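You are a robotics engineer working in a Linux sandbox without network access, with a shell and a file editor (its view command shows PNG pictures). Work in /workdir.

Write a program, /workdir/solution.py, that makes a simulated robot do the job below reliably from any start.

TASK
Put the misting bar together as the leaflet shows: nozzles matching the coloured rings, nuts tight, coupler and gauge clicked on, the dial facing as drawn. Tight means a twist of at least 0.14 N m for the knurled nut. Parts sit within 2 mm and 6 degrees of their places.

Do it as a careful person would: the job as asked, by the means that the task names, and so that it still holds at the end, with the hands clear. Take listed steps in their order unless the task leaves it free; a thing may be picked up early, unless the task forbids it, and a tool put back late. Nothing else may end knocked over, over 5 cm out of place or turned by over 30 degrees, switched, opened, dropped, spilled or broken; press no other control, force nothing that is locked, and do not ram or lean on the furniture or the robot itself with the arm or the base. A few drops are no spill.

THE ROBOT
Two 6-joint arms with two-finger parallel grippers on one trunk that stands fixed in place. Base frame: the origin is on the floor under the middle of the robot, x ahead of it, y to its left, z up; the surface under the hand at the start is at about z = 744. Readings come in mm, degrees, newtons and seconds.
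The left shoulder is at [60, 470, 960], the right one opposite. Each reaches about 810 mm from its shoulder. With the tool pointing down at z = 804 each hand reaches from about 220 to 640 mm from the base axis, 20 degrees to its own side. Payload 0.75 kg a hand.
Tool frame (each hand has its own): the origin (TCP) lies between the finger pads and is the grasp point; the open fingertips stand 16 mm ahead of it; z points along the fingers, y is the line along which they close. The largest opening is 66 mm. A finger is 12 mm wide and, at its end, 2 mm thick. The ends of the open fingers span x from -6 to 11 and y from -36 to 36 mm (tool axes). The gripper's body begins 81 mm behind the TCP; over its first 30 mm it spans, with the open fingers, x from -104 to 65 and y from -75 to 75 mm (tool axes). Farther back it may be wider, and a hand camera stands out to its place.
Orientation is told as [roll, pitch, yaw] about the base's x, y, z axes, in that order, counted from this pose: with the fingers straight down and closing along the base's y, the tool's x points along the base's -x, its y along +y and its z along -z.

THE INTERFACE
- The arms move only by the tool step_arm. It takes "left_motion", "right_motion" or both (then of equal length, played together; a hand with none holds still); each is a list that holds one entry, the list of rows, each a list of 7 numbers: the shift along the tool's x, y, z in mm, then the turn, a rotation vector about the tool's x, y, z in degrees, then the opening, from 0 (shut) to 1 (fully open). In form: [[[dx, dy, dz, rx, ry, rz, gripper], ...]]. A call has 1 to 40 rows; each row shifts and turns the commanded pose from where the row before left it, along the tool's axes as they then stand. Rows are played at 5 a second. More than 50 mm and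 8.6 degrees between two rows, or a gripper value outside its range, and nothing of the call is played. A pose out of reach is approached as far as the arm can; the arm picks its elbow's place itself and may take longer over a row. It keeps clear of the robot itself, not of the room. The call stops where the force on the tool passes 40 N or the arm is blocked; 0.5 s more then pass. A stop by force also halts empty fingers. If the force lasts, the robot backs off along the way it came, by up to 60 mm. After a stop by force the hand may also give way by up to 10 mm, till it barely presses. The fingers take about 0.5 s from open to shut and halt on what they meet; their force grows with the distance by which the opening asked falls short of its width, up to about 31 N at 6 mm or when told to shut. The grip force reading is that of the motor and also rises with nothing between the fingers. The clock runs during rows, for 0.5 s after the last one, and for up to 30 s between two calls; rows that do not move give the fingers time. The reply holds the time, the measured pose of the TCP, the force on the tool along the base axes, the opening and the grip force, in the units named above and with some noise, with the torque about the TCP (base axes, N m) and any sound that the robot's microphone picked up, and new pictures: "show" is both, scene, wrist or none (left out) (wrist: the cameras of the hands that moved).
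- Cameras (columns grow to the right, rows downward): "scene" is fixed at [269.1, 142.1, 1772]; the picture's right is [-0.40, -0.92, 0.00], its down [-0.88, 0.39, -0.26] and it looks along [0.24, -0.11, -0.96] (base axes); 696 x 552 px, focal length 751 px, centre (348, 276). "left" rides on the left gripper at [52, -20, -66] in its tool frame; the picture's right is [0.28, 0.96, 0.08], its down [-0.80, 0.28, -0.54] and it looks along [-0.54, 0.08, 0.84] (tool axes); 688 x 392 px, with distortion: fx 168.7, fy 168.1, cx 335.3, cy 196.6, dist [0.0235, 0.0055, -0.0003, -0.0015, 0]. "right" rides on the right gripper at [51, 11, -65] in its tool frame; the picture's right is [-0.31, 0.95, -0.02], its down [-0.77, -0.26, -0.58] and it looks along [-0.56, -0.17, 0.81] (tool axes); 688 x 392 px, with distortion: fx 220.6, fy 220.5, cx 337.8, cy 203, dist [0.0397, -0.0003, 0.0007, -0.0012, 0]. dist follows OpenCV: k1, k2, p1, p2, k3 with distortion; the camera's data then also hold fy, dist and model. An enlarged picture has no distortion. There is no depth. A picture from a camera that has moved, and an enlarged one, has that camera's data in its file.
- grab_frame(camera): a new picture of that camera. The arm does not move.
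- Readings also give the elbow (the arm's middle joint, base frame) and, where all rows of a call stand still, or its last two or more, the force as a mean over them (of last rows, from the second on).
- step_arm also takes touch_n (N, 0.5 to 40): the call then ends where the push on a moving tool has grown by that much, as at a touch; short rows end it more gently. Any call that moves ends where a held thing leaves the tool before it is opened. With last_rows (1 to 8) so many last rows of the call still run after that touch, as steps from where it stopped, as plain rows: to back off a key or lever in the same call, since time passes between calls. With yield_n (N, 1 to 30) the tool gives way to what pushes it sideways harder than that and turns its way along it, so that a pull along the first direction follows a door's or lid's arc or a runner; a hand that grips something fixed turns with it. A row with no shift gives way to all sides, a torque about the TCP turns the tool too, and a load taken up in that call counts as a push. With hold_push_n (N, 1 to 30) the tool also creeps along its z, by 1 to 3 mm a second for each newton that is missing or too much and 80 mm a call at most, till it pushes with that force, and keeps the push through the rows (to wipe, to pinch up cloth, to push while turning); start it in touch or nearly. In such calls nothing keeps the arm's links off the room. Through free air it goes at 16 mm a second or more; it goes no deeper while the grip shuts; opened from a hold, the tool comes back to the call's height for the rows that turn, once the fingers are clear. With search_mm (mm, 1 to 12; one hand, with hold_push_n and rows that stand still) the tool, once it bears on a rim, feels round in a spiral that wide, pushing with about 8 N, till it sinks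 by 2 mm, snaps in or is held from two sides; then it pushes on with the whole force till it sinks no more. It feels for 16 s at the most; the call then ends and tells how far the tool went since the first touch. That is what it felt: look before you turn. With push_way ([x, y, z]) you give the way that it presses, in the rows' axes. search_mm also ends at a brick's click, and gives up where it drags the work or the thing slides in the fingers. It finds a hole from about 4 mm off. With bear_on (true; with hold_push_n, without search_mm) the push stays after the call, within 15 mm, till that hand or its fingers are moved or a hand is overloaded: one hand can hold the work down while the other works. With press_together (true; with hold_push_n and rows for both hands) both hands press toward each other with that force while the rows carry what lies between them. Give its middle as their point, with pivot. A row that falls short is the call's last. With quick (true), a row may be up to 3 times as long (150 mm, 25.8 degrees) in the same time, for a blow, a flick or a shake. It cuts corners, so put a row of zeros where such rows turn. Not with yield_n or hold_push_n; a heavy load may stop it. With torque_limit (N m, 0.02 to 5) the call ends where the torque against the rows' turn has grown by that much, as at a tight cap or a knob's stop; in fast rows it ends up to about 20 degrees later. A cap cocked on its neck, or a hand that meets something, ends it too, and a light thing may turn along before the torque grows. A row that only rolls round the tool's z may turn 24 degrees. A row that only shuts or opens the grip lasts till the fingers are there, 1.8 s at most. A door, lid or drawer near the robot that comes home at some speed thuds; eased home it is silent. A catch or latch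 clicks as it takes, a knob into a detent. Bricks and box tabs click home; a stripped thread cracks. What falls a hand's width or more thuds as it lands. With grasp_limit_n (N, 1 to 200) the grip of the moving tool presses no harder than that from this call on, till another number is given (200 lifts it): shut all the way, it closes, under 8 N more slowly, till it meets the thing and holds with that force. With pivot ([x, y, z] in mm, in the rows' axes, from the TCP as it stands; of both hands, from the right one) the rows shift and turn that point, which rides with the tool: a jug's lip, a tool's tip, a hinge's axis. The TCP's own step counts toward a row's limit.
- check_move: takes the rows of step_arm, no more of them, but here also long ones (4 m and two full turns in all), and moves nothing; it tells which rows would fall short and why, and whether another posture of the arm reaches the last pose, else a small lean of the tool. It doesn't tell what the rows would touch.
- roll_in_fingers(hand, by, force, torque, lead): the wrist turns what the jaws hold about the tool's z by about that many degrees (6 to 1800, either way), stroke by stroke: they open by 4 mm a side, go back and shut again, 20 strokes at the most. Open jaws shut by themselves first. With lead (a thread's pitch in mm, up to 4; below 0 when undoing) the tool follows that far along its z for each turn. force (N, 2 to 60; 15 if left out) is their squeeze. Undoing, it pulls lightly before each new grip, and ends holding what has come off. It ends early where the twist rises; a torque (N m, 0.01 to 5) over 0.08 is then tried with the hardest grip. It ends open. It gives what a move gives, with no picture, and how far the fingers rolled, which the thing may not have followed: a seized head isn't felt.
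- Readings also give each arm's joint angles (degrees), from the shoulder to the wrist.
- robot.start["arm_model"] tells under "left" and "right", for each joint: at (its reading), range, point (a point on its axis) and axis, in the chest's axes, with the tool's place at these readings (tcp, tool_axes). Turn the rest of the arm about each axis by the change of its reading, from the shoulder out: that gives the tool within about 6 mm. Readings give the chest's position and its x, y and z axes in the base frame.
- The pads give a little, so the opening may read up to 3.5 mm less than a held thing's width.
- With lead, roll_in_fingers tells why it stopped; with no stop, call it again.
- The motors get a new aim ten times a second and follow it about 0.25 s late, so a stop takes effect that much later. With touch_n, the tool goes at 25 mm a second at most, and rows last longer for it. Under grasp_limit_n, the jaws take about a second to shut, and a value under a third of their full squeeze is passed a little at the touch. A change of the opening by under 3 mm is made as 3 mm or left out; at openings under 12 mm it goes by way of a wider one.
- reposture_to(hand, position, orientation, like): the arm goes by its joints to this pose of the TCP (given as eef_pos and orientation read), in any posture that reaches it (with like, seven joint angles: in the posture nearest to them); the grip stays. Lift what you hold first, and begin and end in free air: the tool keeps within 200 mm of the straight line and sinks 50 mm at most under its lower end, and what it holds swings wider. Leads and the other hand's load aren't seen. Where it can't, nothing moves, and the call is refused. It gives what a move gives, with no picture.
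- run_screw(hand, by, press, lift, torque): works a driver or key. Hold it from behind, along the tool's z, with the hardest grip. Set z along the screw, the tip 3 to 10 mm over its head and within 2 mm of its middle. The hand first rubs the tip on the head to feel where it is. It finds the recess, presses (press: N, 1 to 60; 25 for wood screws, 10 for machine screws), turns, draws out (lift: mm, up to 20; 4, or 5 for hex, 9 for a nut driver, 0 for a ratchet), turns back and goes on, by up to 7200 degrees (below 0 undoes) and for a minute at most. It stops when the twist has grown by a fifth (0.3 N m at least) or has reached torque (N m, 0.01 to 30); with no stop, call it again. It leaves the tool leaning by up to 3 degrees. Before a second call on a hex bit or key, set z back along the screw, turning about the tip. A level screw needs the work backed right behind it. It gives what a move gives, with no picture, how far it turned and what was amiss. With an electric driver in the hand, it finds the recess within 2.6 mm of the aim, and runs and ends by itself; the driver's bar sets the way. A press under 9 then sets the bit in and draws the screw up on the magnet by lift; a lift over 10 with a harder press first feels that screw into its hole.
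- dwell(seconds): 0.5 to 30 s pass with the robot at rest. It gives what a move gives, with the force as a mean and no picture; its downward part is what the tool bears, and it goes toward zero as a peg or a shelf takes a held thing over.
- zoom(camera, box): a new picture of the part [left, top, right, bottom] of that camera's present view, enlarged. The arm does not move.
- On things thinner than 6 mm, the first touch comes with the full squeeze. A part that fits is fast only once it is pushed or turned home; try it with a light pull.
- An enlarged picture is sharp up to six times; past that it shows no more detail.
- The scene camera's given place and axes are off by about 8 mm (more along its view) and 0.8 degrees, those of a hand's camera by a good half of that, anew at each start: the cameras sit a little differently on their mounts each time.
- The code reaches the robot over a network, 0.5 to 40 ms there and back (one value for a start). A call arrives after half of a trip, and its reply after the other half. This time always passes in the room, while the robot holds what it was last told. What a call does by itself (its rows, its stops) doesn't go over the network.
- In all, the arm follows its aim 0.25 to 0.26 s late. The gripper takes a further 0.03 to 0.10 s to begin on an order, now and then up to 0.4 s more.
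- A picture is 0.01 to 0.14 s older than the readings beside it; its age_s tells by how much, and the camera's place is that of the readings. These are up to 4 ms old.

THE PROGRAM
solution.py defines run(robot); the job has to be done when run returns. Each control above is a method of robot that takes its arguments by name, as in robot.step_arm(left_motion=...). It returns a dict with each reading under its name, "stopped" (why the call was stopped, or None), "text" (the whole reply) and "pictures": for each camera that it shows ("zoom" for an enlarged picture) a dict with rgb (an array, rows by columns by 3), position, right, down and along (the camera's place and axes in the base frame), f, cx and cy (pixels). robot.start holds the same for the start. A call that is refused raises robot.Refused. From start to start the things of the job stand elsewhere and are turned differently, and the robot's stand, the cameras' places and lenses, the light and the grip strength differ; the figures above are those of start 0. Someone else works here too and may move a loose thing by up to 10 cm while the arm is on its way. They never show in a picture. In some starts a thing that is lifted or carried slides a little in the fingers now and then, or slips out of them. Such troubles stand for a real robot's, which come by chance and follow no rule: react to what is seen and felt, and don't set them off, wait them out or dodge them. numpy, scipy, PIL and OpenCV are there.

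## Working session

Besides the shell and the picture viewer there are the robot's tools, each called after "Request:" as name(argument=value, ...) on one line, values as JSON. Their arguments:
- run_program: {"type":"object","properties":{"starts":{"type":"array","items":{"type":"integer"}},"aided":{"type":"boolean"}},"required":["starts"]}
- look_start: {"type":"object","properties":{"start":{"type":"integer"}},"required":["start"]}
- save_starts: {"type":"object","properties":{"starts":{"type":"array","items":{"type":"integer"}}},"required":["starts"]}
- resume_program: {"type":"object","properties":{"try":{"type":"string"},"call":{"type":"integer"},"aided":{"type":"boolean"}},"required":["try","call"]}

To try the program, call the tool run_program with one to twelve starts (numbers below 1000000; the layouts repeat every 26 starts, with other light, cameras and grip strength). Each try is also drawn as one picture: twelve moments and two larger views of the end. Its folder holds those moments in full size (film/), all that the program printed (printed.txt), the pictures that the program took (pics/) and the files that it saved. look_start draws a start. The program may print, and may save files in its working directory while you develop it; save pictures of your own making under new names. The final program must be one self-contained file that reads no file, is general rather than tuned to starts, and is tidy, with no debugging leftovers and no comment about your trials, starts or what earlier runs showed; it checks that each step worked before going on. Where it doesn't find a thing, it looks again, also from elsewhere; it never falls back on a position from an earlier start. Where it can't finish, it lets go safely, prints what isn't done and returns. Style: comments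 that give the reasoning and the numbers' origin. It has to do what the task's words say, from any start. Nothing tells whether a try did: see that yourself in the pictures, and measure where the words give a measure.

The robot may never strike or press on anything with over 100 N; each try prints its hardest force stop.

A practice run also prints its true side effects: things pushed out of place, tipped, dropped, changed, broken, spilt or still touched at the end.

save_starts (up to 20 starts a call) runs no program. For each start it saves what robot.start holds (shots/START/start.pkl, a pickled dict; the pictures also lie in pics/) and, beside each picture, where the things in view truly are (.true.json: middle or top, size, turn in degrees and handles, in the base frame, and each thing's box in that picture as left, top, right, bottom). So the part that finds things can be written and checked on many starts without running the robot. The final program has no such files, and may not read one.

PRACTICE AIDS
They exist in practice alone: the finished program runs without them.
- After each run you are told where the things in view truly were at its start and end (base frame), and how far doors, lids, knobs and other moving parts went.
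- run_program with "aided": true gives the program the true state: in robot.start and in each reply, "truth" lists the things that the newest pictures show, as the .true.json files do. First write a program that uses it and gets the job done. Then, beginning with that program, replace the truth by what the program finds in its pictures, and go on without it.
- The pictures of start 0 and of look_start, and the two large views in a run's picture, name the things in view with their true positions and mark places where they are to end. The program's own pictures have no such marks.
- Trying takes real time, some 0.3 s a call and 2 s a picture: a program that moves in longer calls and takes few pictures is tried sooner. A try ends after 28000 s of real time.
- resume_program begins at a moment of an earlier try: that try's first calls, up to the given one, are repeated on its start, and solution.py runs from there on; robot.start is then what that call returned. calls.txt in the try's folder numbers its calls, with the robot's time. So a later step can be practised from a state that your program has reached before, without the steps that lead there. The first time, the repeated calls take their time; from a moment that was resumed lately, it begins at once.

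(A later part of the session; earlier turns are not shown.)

```bash
cd /workdir && cat src/j_job.py
```

```text
# ----------------------------------------------------------------------------------------------
# The job.
# ----------------------------------------------------------------------------------------------

# Heights over its seat at which a part first meets what it goes on, and at which it is safely on.
ENTRY = {"strainer": (22, 10), "nozzle": (6, 3), "nut": (28, 4), "coupler": (16, 6), "gauge": (16, 6)}
PITCH = 2.15  # of the nuts, from their sinking
JOSTLE = (1.5, 1.5, 0, 0, 0, 0.5)  # the loose bar moves about this much when it is worked on
ASKEW = (2, 2, 6, 11, 11, 10)  # about so far off is a part that has stuck on its way into a seat

# One carry of a part: the tool's poses at both ends, and the seat or the place on the table.
Leg = collections.namedtuple("Leg", "hand part width start end place seat")


class Unfinished(Exception):
    """A step can't be done."""


class Seat:
    """One place on the bar that is to get a part."""

    def __init__(self, kind, x):
        self.kind, self.x = kind, x
        self.step = kind.split()[-1]
        self.place = shift(x, 0, SEAT_HEIGHT[self.step])
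        self.spread = (0.6, 0.6, 0.8, 1.5, 1.5, 4 * (kind == "gauge"))  # of a part that rests in it
        self.part = None
        self.tried = self.turned = self.fast = False
        self.stops = 0

    def holds(self, part):
        """Whether a part that rides on the bar sits low and straight here."""
        miss = difference(part.local(), self.place)
        return miss[2] < 3 and norm(miss[3:5]) < 8

    @property
    def done(self):
        return bool(self.part and (self.fast or self.step in ("strainer", "nozzle")))


class Job(Handler):
    def __init__(self, robot):
        super().__init__(robot)
        # In the leaflet's order.
        self.seats = [Seat(kind, x) for kinds in (["strainer"] * 5, NOZZLES, ["nut"] * 5) for kind, x in zip(kinds, PORT_X)]
        self.seats += [Seat(kind, x) for kind, x in STUB_X.items()]
        self.table_outline = self.bar_home = None

    def stack(self, seat):
        return [other.part for other in self.seats if other.x == seat.x and other.part]

    def spare(self, seats):
        """The parts that are still to be fitted to these seats."""
        fitted = [seat.part for seat in self.seats]
        return [part for part in self.parts if part not in fitted and any(part.kind == seat.kind for seat in seats)]

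    def misplaced(self, seats):
        """Those of them that are stuck on the bar, askew or the wrong way round."""
        return [part for part in self.spare(seats) if part.parent is self.bar]

    def open_seats(self):
        """The seats that are left of the first step that isn't done."""
        seats = [seat for seat in self.seats if not seat.done]
        return [seat for seat in seats if seat.step == seats[0].step]

    def review(self, picture, fallen=True):
        """Parts can also be knocked or taken out of their seats, as long as nothing holds them."""
        super().review(picture, fallen)
        held_down = [seat.x for seat in self.seats if seat.turned or seat.fast]
        for seat in self.seats:
            if seat.part and self.bar.known and seat.x not in held_down and self.vanished(picture, seat.part):
                log("unseated", seat.kind, seat.x)  # DBG
                seat.part.parent = seat.part = None

    def discover(self, picture, fallen=True):
        """A missing part may also be in a seat that it was brought to."""
        for seat in self.seats:
            part = next((part for part in self.missing() if part.kind == seat.kind), None)
            if part and self.bar.known and seat.tried and not seat.part and not self.misplaced([seat]):
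                part.attach(self.bar, seat.place, seat.spread)
                if not self.measure(picture, part, support=0.7, slide=ASKEW):
                    part.parent = None
                elif seat.holds(part):
                    log("reseated", seat.kind, seat.x)  # DBG
                    seat.part = part
        super().discover(picture, fallen)

    def reach_seat(self, seat):
        # The fingertips end just above the port, nearer than the terrain's margins allow.
        place = self.bar.pose() @ shift(z=5 * (seat.step == "strainer")) @ seat.place
        return Reach(self.hands, seat.kind, place, self.terrain(*self.stack(seat), *self.misplaced([seat])))

    def relays(self, part):
        """Places at which a part can be set down on its way: roomy spots among the other things."""
        terrain = self.terrain(part)
        spots = np.array([spot for spot in itertools.product(*(np.arange(*r, 15.0) for r in WORK_AREA))
                          if cv2.pointPolygonTest(self.table_outline, spot, False) > 0])
        spans = np.array([norm(spots - hand.base[:2, 3], axis=1) for hand in self.hands])
        room = terrain.room(spots)
        merit = np.minimum(room, 75) - 0.25 * np.maximum(spans.max(0) - 570, 0) - np.maximum(spans.min(0) - 580, 0)
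        tips = [0] if part.pose()[2, 2] > 0.9 else [tip for tip in RESTS[part.kind] if tip != 180]
        relays = []
        for _ in range(8):
            best = merit.argmax()
            merit[norm(spots - spots[best], axis=1) < 70] = -np.inf
            for tip in tips:
                if room[best] > (28 if tip == 0 else 65 if part.kind == "gauge" else 42):
                    headings = np.arange(0, 360, 45) if tip or part.kind == "gauge" else [0]
                    places = shift(*spots[best], self.level()) @ spin("z", headings) @ resting(part.kind, tip)
                    relays += [Reach(self.hands, part.kind, place, terrain) for place in places]
        return relays

    def pairing(self, seats):
        """The parts at hand, how to take each, how to reach each seat, and the cost of each pair."""
        held = [part for hand in self.hands for part in self.held_by(hand)]
        parts = held or self.misplaced(seats) or [part for part in self.spare(seats) if part.known]
        starts = [None if held else self.reach(part) for part in parts]
        taking = [start.costs if start else holding_costs(self.hands, part) for start, part in zip(starts, parts)]
        goals = [self.reach_seat(seat) for seat in seats]
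        costs = [[min((first + goal.costs).min(), first.min() + goal.costs.min() + RELAY_COST)
                  if part.kind == seat.kind else np.inf for seat, goal in zip(seats, goals)]
                 for part, first in zip(parts, taking)]
        return parts, starts, taking, goals, np.reshape(costs, (len(parts), len(seats)))

    def plan(self, seats):
        """Pair parts with seats; for the easiest pair that can be served, if any, give the next leg."""
        parts, starts, taking, goals, costs = self.pairing(seats)
        for p, s in sorted(zip(*linear_sum_assignment(costs.clip(0, 100))), key=lambda pair: costs[pair]):
            cost, hand, grasp, stop = first_leg(taking[p], goals[s], [])
            if cost > costs[p, s] + 1 and np.isfinite(taking[p].min() + goals[s].costs.min()):
                cost, hand, grasp, stop = first_leg(taking[p], goals[s], self.relays(parts[p]))
            if np.isfinite(cost):
                log("LEG", parts[p].kind, parts[p].pose()[:2, 3], self.hands[hand].side, "cost %.1f" % cost, "to", seats[s].x if stop is goals[s] else stop.place[:3, 3], "lean", np.degrees(np.arccos(-np.array([starts[p].poses[hand, grasp, 2, 2] if starts[p] else 0, stop.poses[hand, grasp, 2, 2]]).clip(-1, 1))))  # DBG
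                return Leg(self.hands[hand], parts[p], grasps(parts[p].kind)[1][grasp],
                           starts[p] and starts[p].poses[hand, grasp], stop.poses[hand, grasp],
                           stop.place, seats[s] if stop is goals[s] else None)
        return None

    def release(self, hand):
        """Let go after bearing on the bar. The push is ended first, or the hand would drop."""
        self.bar.blur(JOSTLE)
        hand.settle()
        self.let_go(hand)

    def put_away(self):
        """Set down whatever a hand holds."""
        for hand in self.hands:
            for part in self.held_by(hand):
                holding = holding_costs(self.hands, part)
                stop = min(self.relays(part), key=lambda stop: (stop.costs + holding).min(), default=None)
                if stop and np.isfinite((stop.costs + holding).min()):
                    self.set_down(hand, part, stop.best(holding)[1], stop.place)

    def make_room(self, cost, trouble):
        """The bar may shield a part from a leaning hand, or stand too far out. Slide it, no farther
        than it takes to bring down the given cost function."""
        self.put_away()
        start, place = self.bar.pose(), self.bar.place
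        around, outside = self.terrain(self.bar, *(seat.part for seat in self.seats)), surface(self.bar.pieces, 8)
        reach = Reach(self.hands, "bar", start, self.terrain())
        best = np.inf, None, None
        for by in np.concatenate([ring(0, radius) for radius in (20, 40, 70)]):
            ending = np.array([strain(hand, shift(*by) @ poses) for hand, poses in zip(self.hands, reach.poses)])
            way = shift(*np.outer(by, (0.25, 0.5, 0.75, 1)), z=1) @ start
            total = norm(by) / 15 + around.crowding(way, outside).max() + (reach.costs + ending).min()
            if total < best[0]:
                self.bar.place = shift(*by) @ place
                best = min(best, (total + cost(), by, ending), key=lambda option: option[0])
                self.bar.place = place
        total, by, ending = best
        log("ROOM", trouble, total, by)  # DBG
        if np.isinf(total) or any(map(self.held_by, self.hands)):
            raise Unfinished(trouble)
        hand, pose, width = reach.best(ending)
        if self.seize(self.bar, hand, pose, width):
            hold = inverse(hand.pose()) @ self.bar.pose()
            hand.press(line(hand.aim, by, 3), 3)
            self.bar.place = shift(*difference(hand.pose() @ hold, self.bar.pose())[:2]) @ self.bar.place
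            self.bar_home = self.bar.pose()
            self.release(hand)
            self.look(hand)

    def insert(self, hand, part, pose, seat):
        """Lower the held part into its seat and let go of it. If it doesn't go in, it stays held."""
        entry, enough = ENTRY[seat.step]
        below = self.stack(seat)
        self.travel(hand, shift(z=entry + 30) @ pose)
        self.look(hand)
        if not self.bar.known or self.stack(seat) != below:
            return
        if not self.check_hold(hand, part):
            return self.put_away()
        # The part beneath stands loosely, up to a millimetre off the middle.
        aside = shift(*difference(below[-1].local(), seat.place)[:2]) if below else np.eye(4)
        goal = self.pose_for(part, self.bar.pose() @ aside @ seat.place)
        if apart(goal, pose) > 0.28:
            log("far from plan", difference(goal, pose))  # DBG
            return
        clicks, seat.tried = self.clicks, True
        hand.land(shift(z=entry + 6) @ goal)
        left = hand.sink(goal)
        if seat.step == "nut" and left > enough:  # drawn off again, it might take the nozzle along
            log("caught", left)  # DBG
            hand.feel_round()
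            self.bar.blur(2 * np.array(JOSTLE))
            left = hand.pose()[2, 3] - goal[2, 3]
        log("inserted", seat.kind, seat.x, left)  # DBG
        self.bar.blur(JOSTLE)
        seat.fast = seat.step in STUB_X and self.clicks > clicks  # an easy fit clicks on already
        if left > enough and not seat.fast:
            hand.failures.append(pose)
            self.lift(hand)
            return
        part.attach(self.bar, seat.place, seat.spread)
        seat.part = part
        self.let_go(hand)
        if not seat.fast:
            self.inspect(hand, seat)

    def inspect(self, hand, seat):
        """Check from just above that a part sits low and straight in its seat. Else the seat counts as
        empty again, and the part is taken anew or looked for."""
        self.look(hand)
        part = seat.part
        if part and part.known and not seat.turned:
            if not self.measure(self.close_up(hand, part), part, slide=ASKEW):
                part.parent = None
            log("seated", bool(part.parent), difference(part.local(), seat.place))  # DBG
            if not (part.known and seat.holds(part)):
                seat.part = None

    def uncover(self, seat):
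        """Take a loose part off again, since one beneath it has gone."""
        reach = self.reach_seat(seat)
        if np.isinf(reach.costs.min()):
            raise Unfinished(f"a part is missing under a {seat.kind}")
        if self.take(seat.part, *reach.best()):
            seat.part = None

    def bring(self, seats):
        """Get a part one leg nearer to one of these empty seats."""
        if not any(part.known for part in self.spare(seats)):
            raise Unfinished(f"no {seats[0].kind} was found")
        leg = self.plan(seats)
        if not leg:
            self.make_room(lambda: self.pairing(seats)[-1].min(), f"a {seats[0].kind} is out of reach")
        elif leg.start is None or self.take(leg.part, leg.hand, leg.start, leg.width):
            if leg.seat:
                self.insert(leg.hand, leg.part, leg.end, leg.seat)
            else:
                self.set_down(leg.hand, leg.part, leg.end, leg.place)

    def dial_is_right(self, hand, gauge):
        """The gauge's outline is the same from both sides, so look at the face that is turned to the
        robot: the dial is about as pale as the tube beneath it, the back a third as pale."""
        side = -np.sign(self.bar.pose()[0, 1])
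        spot = apply(gauge.pose(), (0, 45 * side, 0))
        bearing = heading(-side * self.bar.pose()[:3, 1]) - heading(spot - hand.base[:3, 3])
        self.look_down_on(hand, spot, 170, wrap(bearing))
        picture = self.picture(hand.camera)
        view, brightness = View(picture, self.in_sight()), []
        for thing, points in ((gauge, apply(GAUGE_HEAD, np.insert(ring(0, 8), 2, 9 * side, axis=1))),
                              (self.bar, [(x, 16 * side, TUBE_HEIGHT + 4) for x in range(170, 210, 4)])):
            points = apply(thing.pose(), points)
            pixels = picture.project(points)
            shown = picture.shows(pixels) & [hit >= 0 and view.items[hit][0] is thing for hit in view.first_hits(pixels)]
            if shown.sum() < 3:
                return True
            brightness.append(np.median(sample(picture.rgb, pixels[None, shown])))
        log("dial", side, *map(float, brightness))  # DBG
        return (brightness[0] > 0.55 * brightness[1]) == (side < 0)

    def click_on(self, seat):
        """Take the coupler or the gauge anew where it rests, as upright as a hand can, since a leaning
        wrist gives way. Press harder and harder till it clicks: that takes up to about 25 N."""
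        part = seat.part
        reach = self.reach(part)
        if np.isinf(reach.costs.min()):
            return self.make_room(lambda: self.reach(part).costs.min(), f"the {part.kind} can't be pressed")
        hand, pose, width = reach.best()
        hold = inverse(part.pose()) @ pose
        if part.kind == "gauge" and not self.dial_is_right(hand, part):
            part.place, seat.part = part.place @ spin("z", 180), None
            return
        if not (part.known and self.seize(part, hand, part.pose() @ hold, width)):
            return self.inspect(hand, seat)
        if part.kind == "gauge":  # once it has clicked, it no longer swivels
            hand.press([hand.turned(difference(self.bar.pose() @ hold, hand.pose())[5])] * 4, 2)
        clicks, pushes = self.clicks, [15, 22, 26, 30, 30]
        with contextlib.suppress(Blocked):  # the joints' friction may take the reading over its limit
            while pushes and self.clicks == clicks:
                log("press", pushes[0], hand.force, difference(self.bar.pose() @ hold, hand.pose())[3:])  # DBG
                hand.press([hand.aim] * 12, pushes.pop(0), yield_n=2)
        seat.fast = self.clicks > clicks
        if seat.fast:
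            part.attach(self.bar, shift(seat.x, 0, COLLAR_TOP), seat.spread)
        else:
            part.blur(seat.spread)
            hand.failures.append(pose)
        self.release(hand)

    def screw(self, seat):
        """Give a nut one stroke. It is tight once it is seen to be down and resists the turn."""
        nut = seat.part

        def strokes():
            stroke = best_stroke(self.hands, nut.pose(), self.terrain(*self.stack(seat)))[1]
            return 1080 / (5 * len(stroke)) if len(stroke) else np.inf

        if strokes() > 20:
            return self.make_room(strokes, "a nut can't be turned")
        hand, stroke = best_stroke(self.hands, nut.pose(), self.terrain(*self.stack(seat)))
        nut.attach(self.bar, shift(seat.x, 0, nut.local()[2, 3]), (0.2, 0.2, 0.8, 0, 0, 0))
        if not self.seize(nut, hand, nut.pose() @ stroke[0], HOLDS["nut"][1]):
            return self.inspect(hand, seat)
        log("stroke", seat.x, hand.side, 5 * len(stroke) - 5, "nut", nut.local()[2, 3], "bar", self.bar.pose()[:2, 3], heading(self.bar.pose()[:3, 0]))  # DBG
        # A swinging tool drags the bar by some millimetres, so each stroke also leads back a little.
        if not any(other.turned for other in self.seats) or apart(self.bar.pose(), self.bar_home) > 0.2:
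            self.bar_home = self.bar.pose()
        seat.turned = True
        back = (self.bar_home @ nut.local() - nut.pose())[:2, 3].clip(-6, 6)
        turned, stiff = self.twist(hand, shift(*np.linspace(0, back, len(stroke)).T) @ nut.pose() @ stroke)
        nut.place = shift(z=-PITCH * turned / 360) @ nut.place
        # The more often it resists, the less its measured height has to bear that out.
        seat.stops += stiff
        seat.fast = stiff and nut.local()[2, 3] < NUT_HOME + min(seat.stops, 3) and self.nip_up(hand)
        if stiff and not seat.fast: log("stiff", seat.x, turned, nut.local()[2, 3])  # DBG
        self.release(hand)

    def twist(self, hand, poses):
        """Turn a nut through these true tool poses. Gives how far it went, and whether it then
        resisted. The light push starts the thread and keeps the bar from being lifted."""
        joints = np.array([hand.joints_at(hand.reading_for(pose)) for pose in poses])
        aims = hand.base @ links(joints + hand.joints_at(hand.aim) - joints[0])[-1]
        stiff = False
        try:
            hand.press(aims[1:], 3, torque_limit=0.12)  # a free nut takes next to nothing
        except Blocked as stop:
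            stiff = "torque" in str(stop)
        return 5 * norm(joints - hand.joints, axis=1).argmin(), stiff

    def nip_up(self, hand):
        """Go on in small turns until the twist is well over the 0.14 N m that the task asks for, as
        the reading includes some 0.05 N m of friction. At about 0.3 the bar turns on the table."""
        twists = []
        while len(twists) < 6 and max(twists[1:], default=0) < 0.27:
            hand.press([hand.turned(-4)], 6)
            twists.append(hand.torque[2])
        log("nip", *twists)  # DBG
        return max(twists) > 0.22

    def advance(self, seats):
        """Make the next move for the open seats of a step."""
        empty = [seat for seat in seats if not seat.part]
        covers = [upper for lower, upper in itertools.combinations(self.seats, 2)
                  if lower in empty and upper.x == lower.x and upper.part]
        if any(covers or part not in self.spare(empty) for hand in self.hands for part in self.held_by(hand)):
            self.put_away()
        elif covers:
            self.uncover(covers[-1])
        elif empty:
            self.bring(empty)
        elif seats[0].step == "nut":
            self.screw(seats[0])
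        else:
            self.click_on(seats[0])

    def work(self):
        """Go through the leaflet's steps. Every move begins with a new look and a new plan, so one
        that went wrong is simply followed by another."""
        moves = collections.Counter()
        while seats := self.open_seats():
            progress = sum(seat.done + bool(seat.part) for seat in self.seats)
            if not moves[progress] and progress in (10, 20, 25, 30, 31, 32, 33): save(self, f"p{progress}")  # DBG
            moves[progress] += 1
            if moves[progress] > (45 if seats[0].turned else 20):
                raise Unfinished(f"the {seats[0].step} step didn't succeed after many tries")
            with self.guarded():
                self.search([self.bar] + self.spare(seats))
                if not self.bar.known:
                    raise Unfinished("the bar wasn't found")
                if self.open_seats() == seats:
                    self.advance(seats)

    def prepare(self):
        self.survey()
        with self.guarded():
            self.search(self.things)
        if not self.bar.known:
            raise Unfinished("the bar wasn't found")
        self.table_outline = cv2.convexHull(np.array([t.pose()[:2, 3] for t in self.known()], np.float32))
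        save(self, "prep")  # DBG

    def withdraw(self):
        """Leave the hands empty and clear of the work."""
        for _ in range(3):
            with self.guarded():
                self.put_away()
                for hand in self.hands:
                    self.park(hand)


def run(robot):
    job = Job(robot)
    try:
        job.prepare()
        job.work()
    except Unfinished as trouble:
        print(f"Stopped: {trouble}.")
        log("UNFINISHED", trouble)  # DBG
    job.withdraw()
    undone = [f"{seat.kind} at {seat.x} mm is {'loose' if seat.part else 'missing'}"
              for seat in job.seats if not seat.done]
    print(f"Not done: {', '.join(undone)}." if undone else "The misting bar is assembled.")
```

```bash
cd /workdir && cat src/i_handling.py
```

```text
# ----------------------------------------------------------------------------------------------
# Handling: going somewhere, looking round, taking a part and putting it down.
# ----------------------------------------------------------------------------------------------

HOVER = 40  # height from which a hand looks before it goes down
REST = 2  # still rows after a move: a picture is up to 0.14 s older than the readings
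# How a part can shift in the fingers, in the tool's axes: mostly along the flat pads, but it may roll too.
SLIDES = (2, 0.2, 2, 1, 8, 1), (4, 1, 4, 12, 20, 12)


def round_about(point, radius):
    return point + radius * np.r_[np.eye(3), -np.eye(3)]


class Handler(Bench):
    def held_by(self, hand):
        return [part for part in self.parts if part.parent is hand]

    def terrain(self, *without):
        """The obstacles, leaving out the given things and whatever a hand holds."""
        return Terrain(self.level(), [t for t in self.known() if t not in without and t.parent not in self.hands])

    def reach(self, part):
        return Reach(self.hands, part.kind, part.pose(), self.terrain(part))

    def travel(self, hand, goal, park_other=True):
        """Go up, across and down to a true pose, no higher than the things on the way ask for. The
        last stretch always leads down, to take up the backlash."""
        if park_other:
            self.park(self.hands[hand is self.hands[0]])
        terrain, end = self.terrain(), hand.reading_for(goal)
        held = [apply(part.local(), surface(part.pieces, 6)) for part in self.held_by(hand)]
        points = np.concatenate([hand_points(hand, round(max(hand.width, hand.opening), -1))] + held)
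        to_true = inverse(end) @ goal
        sag = shift(z=-max(hand.backlash(end), hand.backlash(hand.aim)))
        for top in max(hand.reading[2, 3], end[2, 3] + hand.backlash(end)) + np.arange(0, 260, 15):
            rise, fall = (shift(z=max(top - pose[2, 3], 0)) @ pose for pose in (hand.aim, end))
            if not terrain.crowding(sag @ hand.swing(rise, fall, 0.25) @ to_true, points).any():
                break
        hand.play(line(hand.aim, difference(rise, hand.aim), 20) + hand.swing(rise, fall)
                  + line(fall, difference(end, fall), 20) + [end] * REST)

    def park(self, hand):
        """Draw a hand back to above its own side of the table."""
        place = hand.base @ shift(200, 0, 90) @ DOWN
        if norm(hand.pose()[:3, 3] - place[:3, 3]) > 40:
            self.travel(hand, place, park_other=False)

    def look(self, hand):
        picture = self.picture(hand.camera)
        self.review(picture)
        return picture

    def look_down_on(self, hand, point, height, bearing=0, fallen=True):
        """Review the table from above a point, with the camera facing about this way from the arm."""
        point = np.r_[point[:2], self.level()]
        turns = np.arange(-90, 91, 15)
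        facing = spin("z", heading(point - hand.base[:3, 3]) + turns)[:, None]
        poses = shift(*point) @ facing @ spin("y", np.arange(-50, 21, 10)) @ DOWN @ shift(z=-height)
        costs = pose_costs(hand, shift(z=-30) @ poses, OPEN, self.terrain()) + ((turns[:, None] - bearing) / 45) ** 2
        costs += strain(hand, poses) + np.where(self.leaflet.known or poses[..., 0, 3] < 480, 0, np.inf)
        if np.isfinite(costs.min()):
            hand.opening = 0 if self.held_by(hand) else OPEN
            with self.guarded():
                self.travel(hand, poses.reshape(-1, 4, 4)[costs.argmin()])
                self.review(self.picture(hand.camera), fallen)

    def scan(self):
        """Look for missing things with the scene camera, at need in enlarged parts. It is too far off
        to tell a part that has fallen over from other dark or coloured specks."""
        patches = [round_about((x, y, self.level()), 230) for x in (380, 640) for y in (0, -380, 380)]
        for points in [None] + patches:
            if self.missing():
                for hand in self.hands:
                    self.park(hand)
                self.discover(self.picture(self.scene, points), fallen=False)

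    def survey(self):
        """First look round. Several views with each hand also tell how its arm truly stands."""
        for hand in self.hands:
            hand.settle()
        with self.guarded():
            self.scan()
        for hand in self.hands:
            side = np.sign(hand.base[1, 3])
            middle = self.bar.pose()[1, 3] if self.bar.known else 0
            for x, y, bearing in ((400, np.clip(middle * side + 60, 60, 300), 50), (330, 150, -40), (450, 330, 0)):
                self.look_down_on(hand, (x, y * side), 200, bearing * side, fallen=False)
            for opening in (40, OPEN):
                hand.grip(opening)
                tips = apply(hand.pose(), [(0, -45, 16), (0, 45, 16), (0, 0, -20), (10, 0, 30)])
                self.measure(self.picture(hand.camera, tips), hand.fingers)

    def search(self, wanted):
        """Look from more and more places until the wanted things are found."""
        def lacking():
            return not all(thing.known for thing in wanted)

        if lacking():
            self.scan()
        for y, x in itertools.product((150, -150, 450, -450), (340, 600)):
            for hand in sorted(self.hands, key=lambda h: abs(h.base[1, 3] - y)):
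                if lacking():
                    self.look_down_on(hand, (x, y), 190)

    def close_up(self, hand, part):
        """A picture of a part. A nut is enlarged less, or its shiny knurl would fray the outline."""
        return self.picture(hand.camera, round_about(part.corners().mean(0), 50 if part.kind in ("nut", "gauge") else 35))

    def lift(self, hand):
        way = line(hand.aim, UP * (25 + hand.backlash(hand.aim)))
        hand.play(way + way[-1:] * REST)

    def let_go(self, hand):
        hand.grip(hand.width + 1 + PLAY)
        self.lift(hand)

    def seize(self, thing, hand, pose, width):
        """Shut the fingers on a thing with the planned tool pose. Gives False, with the hand clear
        again, if the thing turns out not to be where the plan had it."""
        planned = thing.pose()
        hand.opening = width + PLAY
        self.travel(hand, shift(z=HOVER) @ pose)
        picture = self.look(hand)
        if thing.parent is self.bar and thing.known:
            self.measure(picture, thing)
        elif thing.known and thing in self.parts and Fit(picture, thing, self.in_sight()).support < 0.75:
            thing.parent = None  # from afar it may have been taken to rest in the wrong way
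            self.discover(picture)
        if not thing.known or norm(difference(thing.pose(), planned)) > 12:
            return False
        hand.land(off_table(thing.pose() @ inverse(planned) @ pose, hand.opening, self.level()))
        hand.grip(0)
        log("took", thing.kind, hand.width, width)  # DBG
        if -5 < hand.width - width < 2:  # the pads give by up to 3.5 mm
            return True
        hand.failures.append(pose)
        hand.grip(width + PLAY)
        self.lift(hand)
        self.look(hand)
        return False

    def take(self, part, hand, pose, width):
        """Pick up a part. Gives False if the plan has to be made anew."""
        hold = inverse(part.pose()) @ pose
        if not self.seize(part, hand, pose, width):
            return False
        held = inverse(hand.pose()) @ part.pose()
        part.attach(hand, shift(y=-apply(held @ hold, PAD)[1]) @ held, (0.8, 0.4, 0.8, 1.5, 2, 1.5))
        self.lift(hand)
        return True

    def check_hold(self, hand, part):
        """Measure how a part sits in the fingers. Gives False if it is clearly not as it should be."""
        picture = self.close_up(hand, part)
        return (self.measure(picture, part, slide=SLIDES[0]) or self.measure(picture, part, slide=SLIDES[1])) is not False

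    def pose_for(self, part, place):
        """The tool pose that brings a held part to a place. A round part may have any heading there."""
        now = part.pose()
        if part.kind != "gauge":
            place = frame(turn(aligning(now[:3, 2], place[:3, 2])) @ now[:3, :3], place[:3, 3])
        return place @ inverse(part.local())

    def set_down(self, hand, part, pose, place):
        """Put the held part on the table."""
        self.travel(hand, shift(z=HOVER) @ pose)
        self.look(hand)
        self.check_hold(hand, part)
        goal = off_table(self.pose_for(part, place), hand.width, self.level())
        hand.land(shift(z=6) @ goal)
        hand.sink(goal)
        x, y, _ = part.pose()[:3, 3] - place[:3, 3]
        lies = place[2, 2] < 0.9
        part.attach(self.table, shift(x, y, -self.level()) @ place, (2, 2, 0.5 * lies, 2 * lies, 2 * lies, 5))
        self.let_go(hand)
        self.look(hand)

    @contextlib.contextmanager
    def guarded(self):
        """After a stop: note a part that has gone from the fingers, and get the hands free."""
        try:
            yield
        except Blocked:
            log("BLOCKED", sys.exc_info()[1], [f.name for f in traceback.extract_tb(sys.exc_info()[2])][2:-1])  # DBG
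            for hand in self.hands:
                for part in self.held_by(hand):
                    hand.grip(0)
                    if hand.width < 5:
                        part.parent = None
                if not self.held_by(hand) and hand.opening == 0:
                    hand.grip(hand.width + PLAY)
                with contextlib.suppress(Blocked):
                    if hand.pose()[2, 3] < self.level() + 150:
                        self.lift(hand)
                hand.settle()
```

```bash
cd /workdir && cat src/b_shapes.py src/c_belief.py src/g_bench.py
```

```text
# ----------------------------------------------------------------------------------------------
# Shapes. Every thing is a few convex, one-coloured pieces. The sizes were measured on enlarged
# pictures. A part's frame has its origin in the middle of its lower end and z along its axis;
# the bar's lies on the table under its middle, with x from the blue end to the red one.
# ----------------------------------------------------------------------------------------------


class Piece:
    def __init__(self, colour, corners):
        self.colour = colour
        self.corners = np.asarray(corners, float)
        self.planes = np.unique(ConvexHull(self.corners).equations.round(4), axis=0)


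def lathe(colour, profile, place=np.eye(4), sides=40):
    """Round piece with the given (radius, height) profile."""
    even = 2 / (1 + np.cos(np.pi / sides))  # the polygon then straddles the true circle
    rings = [np.c_[ring(0, even * r, sides), np.full(sides, z)] for r, z in profile]
    return Piece(colour, apply(place, np.concatenate(rings)))


def block(colour, xs, ys, zs, place=np.eye(4)):
    return Piece(colour, apply(place, list(itertools.product(xs, ys, zs))))


def surface(pieces, spacing):
    """Points spread over the faces of some pieces."""
    shares = np.array([(a, b, 24 - a - b) for a in range(25) for b in range(25 - a)]) / 24
    points = np.concatenate([piece.corners for piece in pieces] + [
        (shares @ piece.corners[ConvexHull(piece.corners).simplices]).reshape(-1, 3) for piece in pieces])
    return points[np.unique(np.floor(points / spacing), axis=0, return_index=True)[1]]


RING_COLOURS = ("red", "yellow", "green", "green", "yellow")  # leaflet, from the blue end
PORT_X = (-120, -60, 0, 60, 120)
PORT_TOP = 63.75
STUB_X = {"coupler": -188, "gauge": 188}
STUB_TOP = 61.9
COLLAR_TOP = 45.8
TUBE_HEIGHT = 25.8
GAUGE_HEAD = shift(z=48.8) @ spin("x", -90)
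LEAFLET_LEAN = spin("y", 28)


def bar_shape():
    along = shift(z=TUBE_HEIGHT) @ spin("y", 90)
    # The tube is cut into lengths so that those behind a camera can be left out.
    cuts = np.linspace(-170, 170, 9)
    pieces = [lathe("white", [(13.5, a), (13.5, b)], along) for a, b in zip(cuts, cuts[1:])]
    for end in (-1, 1):
        cap = [(15.5, 165.8), (16.5, 166.8), (16.5, 210.5), (15, 212)]
        pieces.append(lathe("white", [(r, end * x) for r, x in cap], along))
        for section in ([(44.75, 0), (44.75, 5.5), (17.8, 11.4)], [(17.8, 0.1), (17.8, 25.5)]):
            pieces.append(Piece("black", [(end * 152 + dx, side * y, z) for y, z in section
                                          for dx in (-8.7, 8.7) for side in (-1, 1)]))
    for x, colour in zip(PORT_X, RING_COLOURS):
        pieces += [lathe("white", [(12.8, TUBE_HEIGHT), (12.8, 51.85), (11.05, 53.9)], shift(x)),
                   lathe(colour, [(13.33, 42.2), (13.33, 51)], shift(x)),
                   lathe("white", [(11.05, 53.9), (11.05, 62.75), (10.3, PORT_TOP)], shift(x))]
    for kind, colour, r in (("coupler", "blue", 6.7), ("gauge", "red", 4.96)):
        place = shift(STUB_X[kind])
        pieces += [lathe(colour, [(13.4, TUBE_HEIGHT), (13.4, 45.1), (12.7, COLLAR_TOP)], place),
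                   lathe("brass", [(r, COLLAR_TOP), (r, 58.7), (r - 1.75, STUB_TOP)], place)]
    return pieces


@functools.lru_cache(maxsize=8)
def fingers_shape(width):
    """Both fingers in the tool frame: the two tip wedges, then the rear struts and knuckles."""
    def section(xs, ys, z):
        return [(x, y, z) for x in xs for y in ys]

    tip = section((-1.7, 8.3), (-0.12, 1.65), 16.2)
    middle = section((-18.2, 17.4), (4.47, 22.3), -30)
    root = section((-30.7, 10), (8, 38), -65)
    knuckle = [(14.6 + 12 * np.cos(a), y - slope * 12 * np.sin(a), -48.7 + 12 * np.sin(a))
               for a in np.arange(16) * np.pi / 8 for y, slope in ((7.1, 0.07), (27.5, 0.27))]
    return [Piece("black", np.add(corners, (0, width / 2, 0)) * (1, side, 1))
            for corners in (tip + middle, middle + root, knuckle) for side in (-1, 1)]


def socket(colour):
    return lathe(colour, [(12.1, 0), (12.8, 0.7), (12.8, 21.3), (10.6, 23.35)])


SHAPES = {
    "bar": bar_shape(),
    "rack": [block("grey", (-100, 100), (-22, 22), (18, 18.1)),
             block("shade", (-100, 100), (-22, 22), (0, 18)),
             *(lathe("black", [(6, 18), (6, 18.2)], shift(x), sides=12) for x in range(-80, 81, 40))],
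    "leaflet": [block("white", (0, 2), (-208, 208), (z, z + 25), LEAFLET_LEAN) for z in range(0, 300, 25)],
    # A gripper's rail, motor housing and wrist, in the tool frame.
    "gripper": [block("black", (-37, 35), (-77, 77), (-100, -69)),
                block("black", (-119, -35), (-27, 27), (-137, -91)),
                block("black", (-38, 38), (-38, 38), (-240, -100))],
    "strainer": [lathe("blue", [(8.92, 22), (8.92, 30.4), (8.42, 30.9)]),
                 lathe("blue", [(3.96, 30.9), (3.96, 35.45), (2.9, 36.9)]),
                 lathe("mesh", [(4.1, 0), (5.1, 1.5), (5.1, 22)])],
    "nut": [lathe("black", [(15.8, 0), (16.2, 1), (16.2, 19.65), (14.6, 21.35)])],
    "coupler": [socket("blue"),
                lathe("brass", [(7.8, 23.35), (7.8, 27.3)]),
                lathe("brass", [(5.65, 27.3), (5.65, 41.2), (4.7, 46.2)])],
    # The dial is the head's face toward -y.
    "gauge": [socket("red"),
              lathe("brass", [(5.3, 23.35), (5.3, 34.4)]),
              lathe("black", [(18.4, -9), (19.4, -8), (19.4, 8), (18.4, 9)], GAUGE_HEAD),
              lathe("white", [(17.75, -9.25), (17.75, -9)], GAUGE_HEAD)],
    **{colour + " nozzle": [lathe(colour, [(8.96, 0), (8.96, 2.9)]),
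                            lathe(colour, [(6.75, 2.9), (6.75, 16.1), (5, 18.9)])]
       for colour in sorted(set(RING_COLOURS))},
}

# Where the parts come to rest on the bar, as heights of their lower ends. From there three turns take
# a nut down onto the nozzle's flange, and a push takes coupler and gauge down onto their collars.
SEAT_HEIGHT = {"strainer": 41.75, "nozzle": 72.65, "nut": PORT_TOP, "coupler": 47.3, "gauge": 47.3}
NUT_HOME = 57.2
# ----------------------------------------------------------------------------------------------
# Belief. The arms read several degrees wrong and the cameras sit some millimetres off, so one
# Kalman filter holds these errors together with the places of all things. A picture that shows
# two things then fixes one against the other, however poorly the camera itself is known.
# ----------------------------------------------------------------------------------------------


class Belief:
    """Mean and covariance of all uncertain quantities."""

    def __init__(self):
        self.mean = np.zeros(0)
        self.cov = np.zeros((0, 0))

    def add(self, spread):
        slot = np.arange(len(spread)) + len(self.mean)
        self.mean = np.pad(self.mean, (0, len(spread)))
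        self.cov = np.pad(self.cov, (0, len(spread)))
        self.blur(slot, spread)
        return slot

    def blur(self, slot, spread):
        self.cov[slot, slot] += np.square(spread)

    def fade(self, slot, spread, keep=0.0):
        """Forget all but the share keep of what is known about these quantities."""
        self.mean[slot] *= keep
        self.cov[slot] *= keep
        self.cov[:, slot] *= keep
        self.blur(slot, np.multiply(spread, np.sqrt(1 - keep ** 2)))

    def tie(self, slot, rates):
        """Let these quantities also vary with the others, at the given rates."""
        self.cov[slot] += rates @ self.cov
        self.cov[:, slot] += self.cov @ rates.T


class Node:
    """A frame that rides on a parent frame, with six uncertain offsets from its nominal place."""

    def __init__(self, belief, parent, place, spread):
        self.belief, self.parent, self.place = belief, parent, place
        self.slot = belief.add(spread)

    def parent_pose(self):
        return self.parent.pose() if self.parent else np.eye(4)

    def local(self):
        return nudged(self.place, self.belief.mean[self.slot])

    def pose(self):
        return self.parent_pose() @ self.local()

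    def attach(self, parent, place, spread):
        self.parent, self.place = parent, place
        self.belief.fade(self.slot, spread)

    def blur(self, spread, pivot=None):
        """Allow for a shift, and for a turn about the frame's origin or a point of its parent."""
        rates = np.diag(np.array(spread, float))
        if pivot is not None:
            rates[:3, 3:] = np.cross(rates[3:, 3:] * RAD, self.local()[:3, 3] - pivot).T
        self.belief.cov[np.ix_(self.slot, self.slot)] += rates @ rates.T

    def jacobian(self):
        """How the frame moves with each quantity: speed at the base origin, then turn rate."""
        rates = self.parent.jacobian() if self.parent else np.zeros((6, len(self.belief.mean)))
        outer = self.parent_pose()
        axes, origin = outer[:3, :3], apply(outer, self.local()[:3, 3])
        rates[:3, self.slot[:3]] += axes
        rates[:, self.slot[3:]] += np.r_[np.cross(origin, axes.T).T, axes] * RAD
        return rates


class Thing(Node):
    """A thing rides on the table, a hand or the bar; it has no parent while its place is unknown."""

    def __init__(self, belief, kind, parent=None, spread=(0,) * 6):
        super().__init__(belief, parent, np.eye(4), spread)
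        self.kind = kind

    @property
    def known(self):
        return self.parent.known if isinstance(self.parent, Thing) else self.parent is not None

    @property
    def pieces(self):
        return fingers_shape(self.parent.width) if self.kind == "fingers" else SHAPES[self.kind]

    def corners(self):
        return apply(self.pose(), np.concatenate([piece.corners for piece in self.pieces]))
# ----------------------------------------------------------------------------------------------
# Finding things. Cheap tests suggest where a missing thing may be, and a fit decides.
# ----------------------------------------------------------------------------------------------

NOZZLES = [colour + " nozzle" for colour in RING_COLOURS]
PARTS = ["gauge", "coupler"] + NOZZLES + ["strainer"] * 5 + ["nut"] * 5
WORK_AREA = ((190, 880), (-850, 850))  # from the robot's base plate out to the arms' reach

# The ways in which a part can rest, as turns about its x. Those with a thin end lie a little tipped.
RESTS = {"gauge": (95, 0, -95), "coupler": (90, 0), "strainer": (0, 80), "nut": (0, 90),
         **dict.fromkeys(NOZZLES, (0, 99.5, 180))}
LEDGES = {"black": 8, "grey": 18}  # a dropped part may come to rest on a foot of the bar or on the rack

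# The pale rectangle by which a big thing is spotted: place on it, half sizes, headings to try.
PLATES = {"bar": (shift(z=TUBE_HEIGHT), 212, 14, np.arange(0, 180, 3)),
          "leaflet": (LEAFLET_LEAN @ shift(z=150) @ spin("y", -90) @ spin("z", -90), 208, 150,
                      np.arange(-60, 61, 3)),
          "rack": (shift(z=15), 100, 24, np.arange(0, 180, 6))}


def colour_of(kind):
    return SHAPES[kind][0].colour


def telling_length(thing):
    """So much outline has to be in view to say whether a thing is there."""
    return 300 if thing.kind in PLATES else 35


@functools.cache
def coloured_points(kind):
    return surface([piece for piece in SHAPES[kind] if piece.colour == colour_of(kind)], 3)


def blob_centre(kind):
    heights = coloured_points(kind)[:, 2]
    return np.array([0, 0, (heights.min() + heights.max()) / 2])


def resting(kind, tip):
    """Pose of a part that rests on the table with its coloured body over the origin."""
    pose = spin("x", tip) @ shift(*-blob_centre(kind))
    return shift(z=-min(apply(pose, piece.corners)[:, 2].min() for piece in SHAPES[kind])) @ pose


def plate_guesses(picture, kind, level):
    """The few places at which a big thing's rectangle is paler inside than outside all round."""
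    place, long, wide, headings = PLATES[kind]
    xs, ys, turns = (grid.ravel() for grid in np.meshgrid(*(np.arange(*r, 12) for r in WORK_AREA), headings))
    guesses = np.c_[xs, ys, turns, 0.0 * xs]
    if kind == "leaflet":
        rim = [((x * long, -wide), (0, -1)) for x in (0, -0.9, 0.9, -0.5, 0.5)]
        rim += [((side * long, y * wide), (side, 0)) for y in (-0.8, -0.4) for side in (-1, 1)]
    else:
        rim = [((x * long, side * wide), (0, side)) for x in (0.15, -0.42, 0.42, -0.15, -0.96, 0.96) for side in (-1, 1)]
        rim += [((side * long, 0), (side, 0)) for side in (-1, 1)]

    def tones(point):
        x, y, z = apply(place, np.r_[point, 0])
        offsets = (x + 1j * y) * np.exp(1j * RAD * guesses[:, 2])
        return picture.tones_at(np.c_[guesses[:, 0] + offsets.real, guesses[:, 1] + offsets.imag, np.full(len(offsets), level + z)])

    for count, (point, outward) in enumerate(np.array(rim)):
        guesses[:, 3] += likeness(tones(point - 12 * outward) - tones(point + 16 * outward), TONES[colour_of(kind)] - TONES["table"])
        if count >= 2:
            guesses = guesses[np.argsort(-guesses[:, 3])[:max(500, len(guesses) // 3)]]
    for _ in range(5):
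        if len(guesses):
            x, y, angle, _ = guesses[0]
            yield from shift(x, y) @ spin("z", [angle, angle + 180] if kind == "bar" else [angle])
            guesses = guesses[norm(guesses[:, :2] - (x, y), axis=1) > 20]


def blobs(picture, colours, level):
    """Pixels at which a part-sized patch stands out from its surroundings in one of the colours."""
    xs, ys = np.meshgrid(*(np.arange(*r, 2.0) for r in WORK_AREA))
    pixels = picture.project(np.stack([xs, ys, 0 * xs + level + 15], -1))
    above = sample(picture.tone, pixels)
    step = cv2.GaussianBlur(above, (0, 0), 2.2) - cv2.GaussianBlur(above, (0, 0), 9)
    for colour in colours:
        match = likeness(step, 4 * (TONES[colour] - TONES["table"])).astype(np.float32)
        match = cv2.GaussianBlur(match, (0, 0), 3 if colour == "black" else 1.5)
        peaks = (match == cv2.dilate(match, np.ones((13, 13)))) & (match > 0.12) & (sample(picture.valid, pixels) > 0.99)
        for pixel in pixels[peaks][np.argsort(-match[peaks])][:20]:
            yield colour, pixel


class Bench(Rig):
    """The rig with what it knows of the table and the things on it."""

    def __init__(self, robot):
        super().__init__(robot)
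        self.table = Node(self.belief, None, shift(z=744), (0, 0, 8, 0, 0, 0))  # as the task gives it
        self.bar, self.leaflet, self.rack = (Thing(self.belief, kind) for kind in PLATES)
        self.parts = [Thing(self.belief, kind) for kind in PARTS]
        self.things = [self.bar, self.leaflet, self.rack] + self.parts
        self.refuted = []  # spots at which a thing turned out not to be

    def level(self):
        return self.table.pose()[2, 3]

    def known(self):
        return [thing for thing in self.things if thing.known]

    def missing(self):
        return [thing for thing in self.things if not thing.parent]

    def in_sight(self):
        return self.known() + [thing for hand in self.hands for thing in (hand.fingers, hand.body)]

    def measure(self, picture, thing, support=0.55, slide=None):
        """Refine a thing's place. Gives whether it is there, or None if the picture doesn't tell.
        The thing is taken to have moved by about `slide` if that fits clearly better."""
        fit = Fit(picture, thing, self.in_sight())
        if slide and fit.support < 0.88:
            unblurred = self.belief.cov.copy()
            thing.blur(slide, PAD if thing.parent in self.hands else None)
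            moved = Fit(picture, thing, self.in_sight())
            if moved.support > max(fit.support + 0.12, 0.7) and moved.length > telling_length(thing) / 2:
                log("slid", thing.kind, fit.support, moved.support, difference(moved.place(), thing.local()))  # DBG
                fit = moved
            else:
                self.belief.cov = unblurred
        note_fit(picture, fit)  # DBG
        if fit.length > 20 and fit.support > support:
            if thing not in (self.leaflet, self.rack):  # these are drawn too roughly to learn from
                fit.accept()
            return True
        return False if fit.length > telling_length(thing) and fit.support < support - 0.15 else None

    def vanished(self, picture, part):
        """Whether a part's colour is lacking where it should show. For one that stands among others
        right in front of the camera, this tells more surely than its outline."""
        own = colour_of(part.kind)
        pixels = picture.project(apply(part.pose(), coloured_points(part.kind)))
        without = View(picture, [thing for thing in self.in_sight() if thing is not part])
        behind, front = (view.colours(view.first_hits(pixels)) for view in (without, View(picture, [part], without)))
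        telling = picture.shows(pixels) & (front == own) & (behind != own)
        if telling.mean() < 0.3 or np.ptp(pixels, axis=0).min() < 12:
            return False
        tones = sample(picture.tone, pixels[None, telling])[0]
        there = norm(tones - TONES[own], axis=1) < norm(tones - [TONES[c] for c in behind[telling]], axis=1)
        note_there(part, there.mean(), telling.mean(), np.ptp(pixels, axis=0).min())  # DBG
        return there.mean() < 0.17

    def suppose(self, thing, place, spread, camera):
        """Put a thing where a camera seems to show it; its place shares that camera's errors."""
        thing.attach(self.table, place, spread)
        point, rates = thing.pose()[:3, 3], camera.jacobian() - self.table.jacobian()
        speeds, ray = rates[:3] + np.cross(rates[3:].T, point).T, point - camera.pose()[:3, 3]
        self.belief.tie(thing.slot[:2], speeds[:2] - np.outer(ray[:2] / ray[2], speeds[2]))

    def choose(self, picture, guesses, support):
        """Of guesses (thing, place, spread), likeliest first, keep the one that fits best, if any."""
        best = 0, None, None
        for thing, place, spread in guesses:
            self.suppose(thing, place, spread, picture.camera)
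            fit = Fit(picture, thing, self.in_sight())
            merit = fit.length * (fit.support - 0.5) ** 2
            if fit.support > support and fit.length > telling_length(thing) and merit > best[0]:
                best = merit, thing, (fit.place(), spread)
                chosen = fit  # DBG
            thing.parent = None
            if merit == best[0] and fit.support > 0.93:
                break
        if best[1]:
            self.suppose(best[1], *best[2], picture.camera)
            note_fit(picture, chosen, "found")  # DBG
            self.measure(picture, best[1])

    def bare(self, picture, spots):
        """Whether the table's own colour shows at these spots (x, y). That colour is taken from
        round the things that are known, since every camera has its own cast."""
        def on_table(places):
            return np.insert(places, 2, self.level(), axis=-1)

        known = on_table(np.concatenate([ring(t.pose()[:2, 3], r) for t in self.known() for r in (45, 90)]))
        pixels = picture.project(known)
        shown = picture.shows(pixels) & (View(picture, self.in_sight()).first_hits(pixels) < 0)
        if not shown.any():
            return np.zeros(spots.shape[:-1], bool)
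        step = picture.tones_at(on_table(spots)) - np.median(picture.tones_at(known[shown]), 0)
        return norm(step / (0.3, 0.1, 0.13), axis=-1) < 1

    def discover(self, picture, fallen=True):
        """Look for all missing things in a picture; with `fallen`, also in their rarer rests."""
        for thing in self.missing():
            if thing.kind in PLATES:
                places = plate_guesses(picture, thing.kind, self.level())
                self.choose(picture, [(thing, place, (9, 9, 0, 0, 0, 3)) for place in places], 0.65)
        colours = dict.fromkeys(colour_of(part.kind) for part in self.parts if not part.parent)
        for colour, pixel in blobs(picture, colours, self.level()) if colours and self.known() else ():
            view = View(picture, self.in_sight())
            hits = view.first_hits(ring(pixel, 2))
            behind = view.colours(hits)
            taken = colour in behind or any(view.items[hit][0] not in (self.bar, self.rack) for hit in hits[hits >= 0])
            spot = picture.on_level(pixel, self.level() + 10)[:2]
            if not taken and (fallen or hits.max() < 0) and self.bare(picture, ring(spot, 35)).mean() > 0.3:
                parts = {part.kind: part for part in self.missing() if colour_of(part.kind) == colour}
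                usual = [(part, RESTS[kind][0]) for kind, part in parts.items()]
                rare = [(part, tip) for kind, part in parts.items() for tip in RESTS[kind][1:] if fallen]
                floors = [0] + [height for ledge, height in LEDGES.items() if ledge in behind]
                guesses = [guess for floor in floors for part, tip in usual + rare
                           for guess in self.guesses(picture, pixel, part, tip, floor)]
                doubts = sum(norm(spot - other) < 30 for other in self.refuted)  # don't be fooled twice
                self.choose(picture, guesses, min(0.7 + 0.1 * (doubts + (hits.max() >= 0)), 0.88))

    def guesses(self, picture, pixel, part, tip, floor):
        rest, lies = shift(z=floor) @ resting(part.kind, tip), tip % 180 != 0
        x, y, _ = picture.on_level(pixel, self.level() + apply(rest, blob_centre(part.kind))[2])
        headings = np.arange(0, 360, 45) if lies or part.kind == "gauge" else [0]
        wobble = (2, 8, 8) if floor else (0.3, 2, 2) if lies else (0, 0, 0)
        spread = (3, 3, *wobble, 15 * (len(headings) > 1))
        return [(part, place, spread) for place in shift(x, y) @ spin("z", headings) @ rest]

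    def review(self, picture, fallen=True):
        """Check all that a picture shows against what is known: refine, give up as gone, or find."""
        for thing in self.known():
            slide = (8, 8, 0, 0, 0, 4) if thing is self.bar else None
            if thing.parent is self.table and self.measure(picture, thing, slide=slide) is False:
                log("gone", thing.kind, thing.pose()[:3, 3])  # DBG
                self.refuted.append(thing.pose()[:2, 3])
                thing.parent = None
        self.discover(picture, fallen)
```

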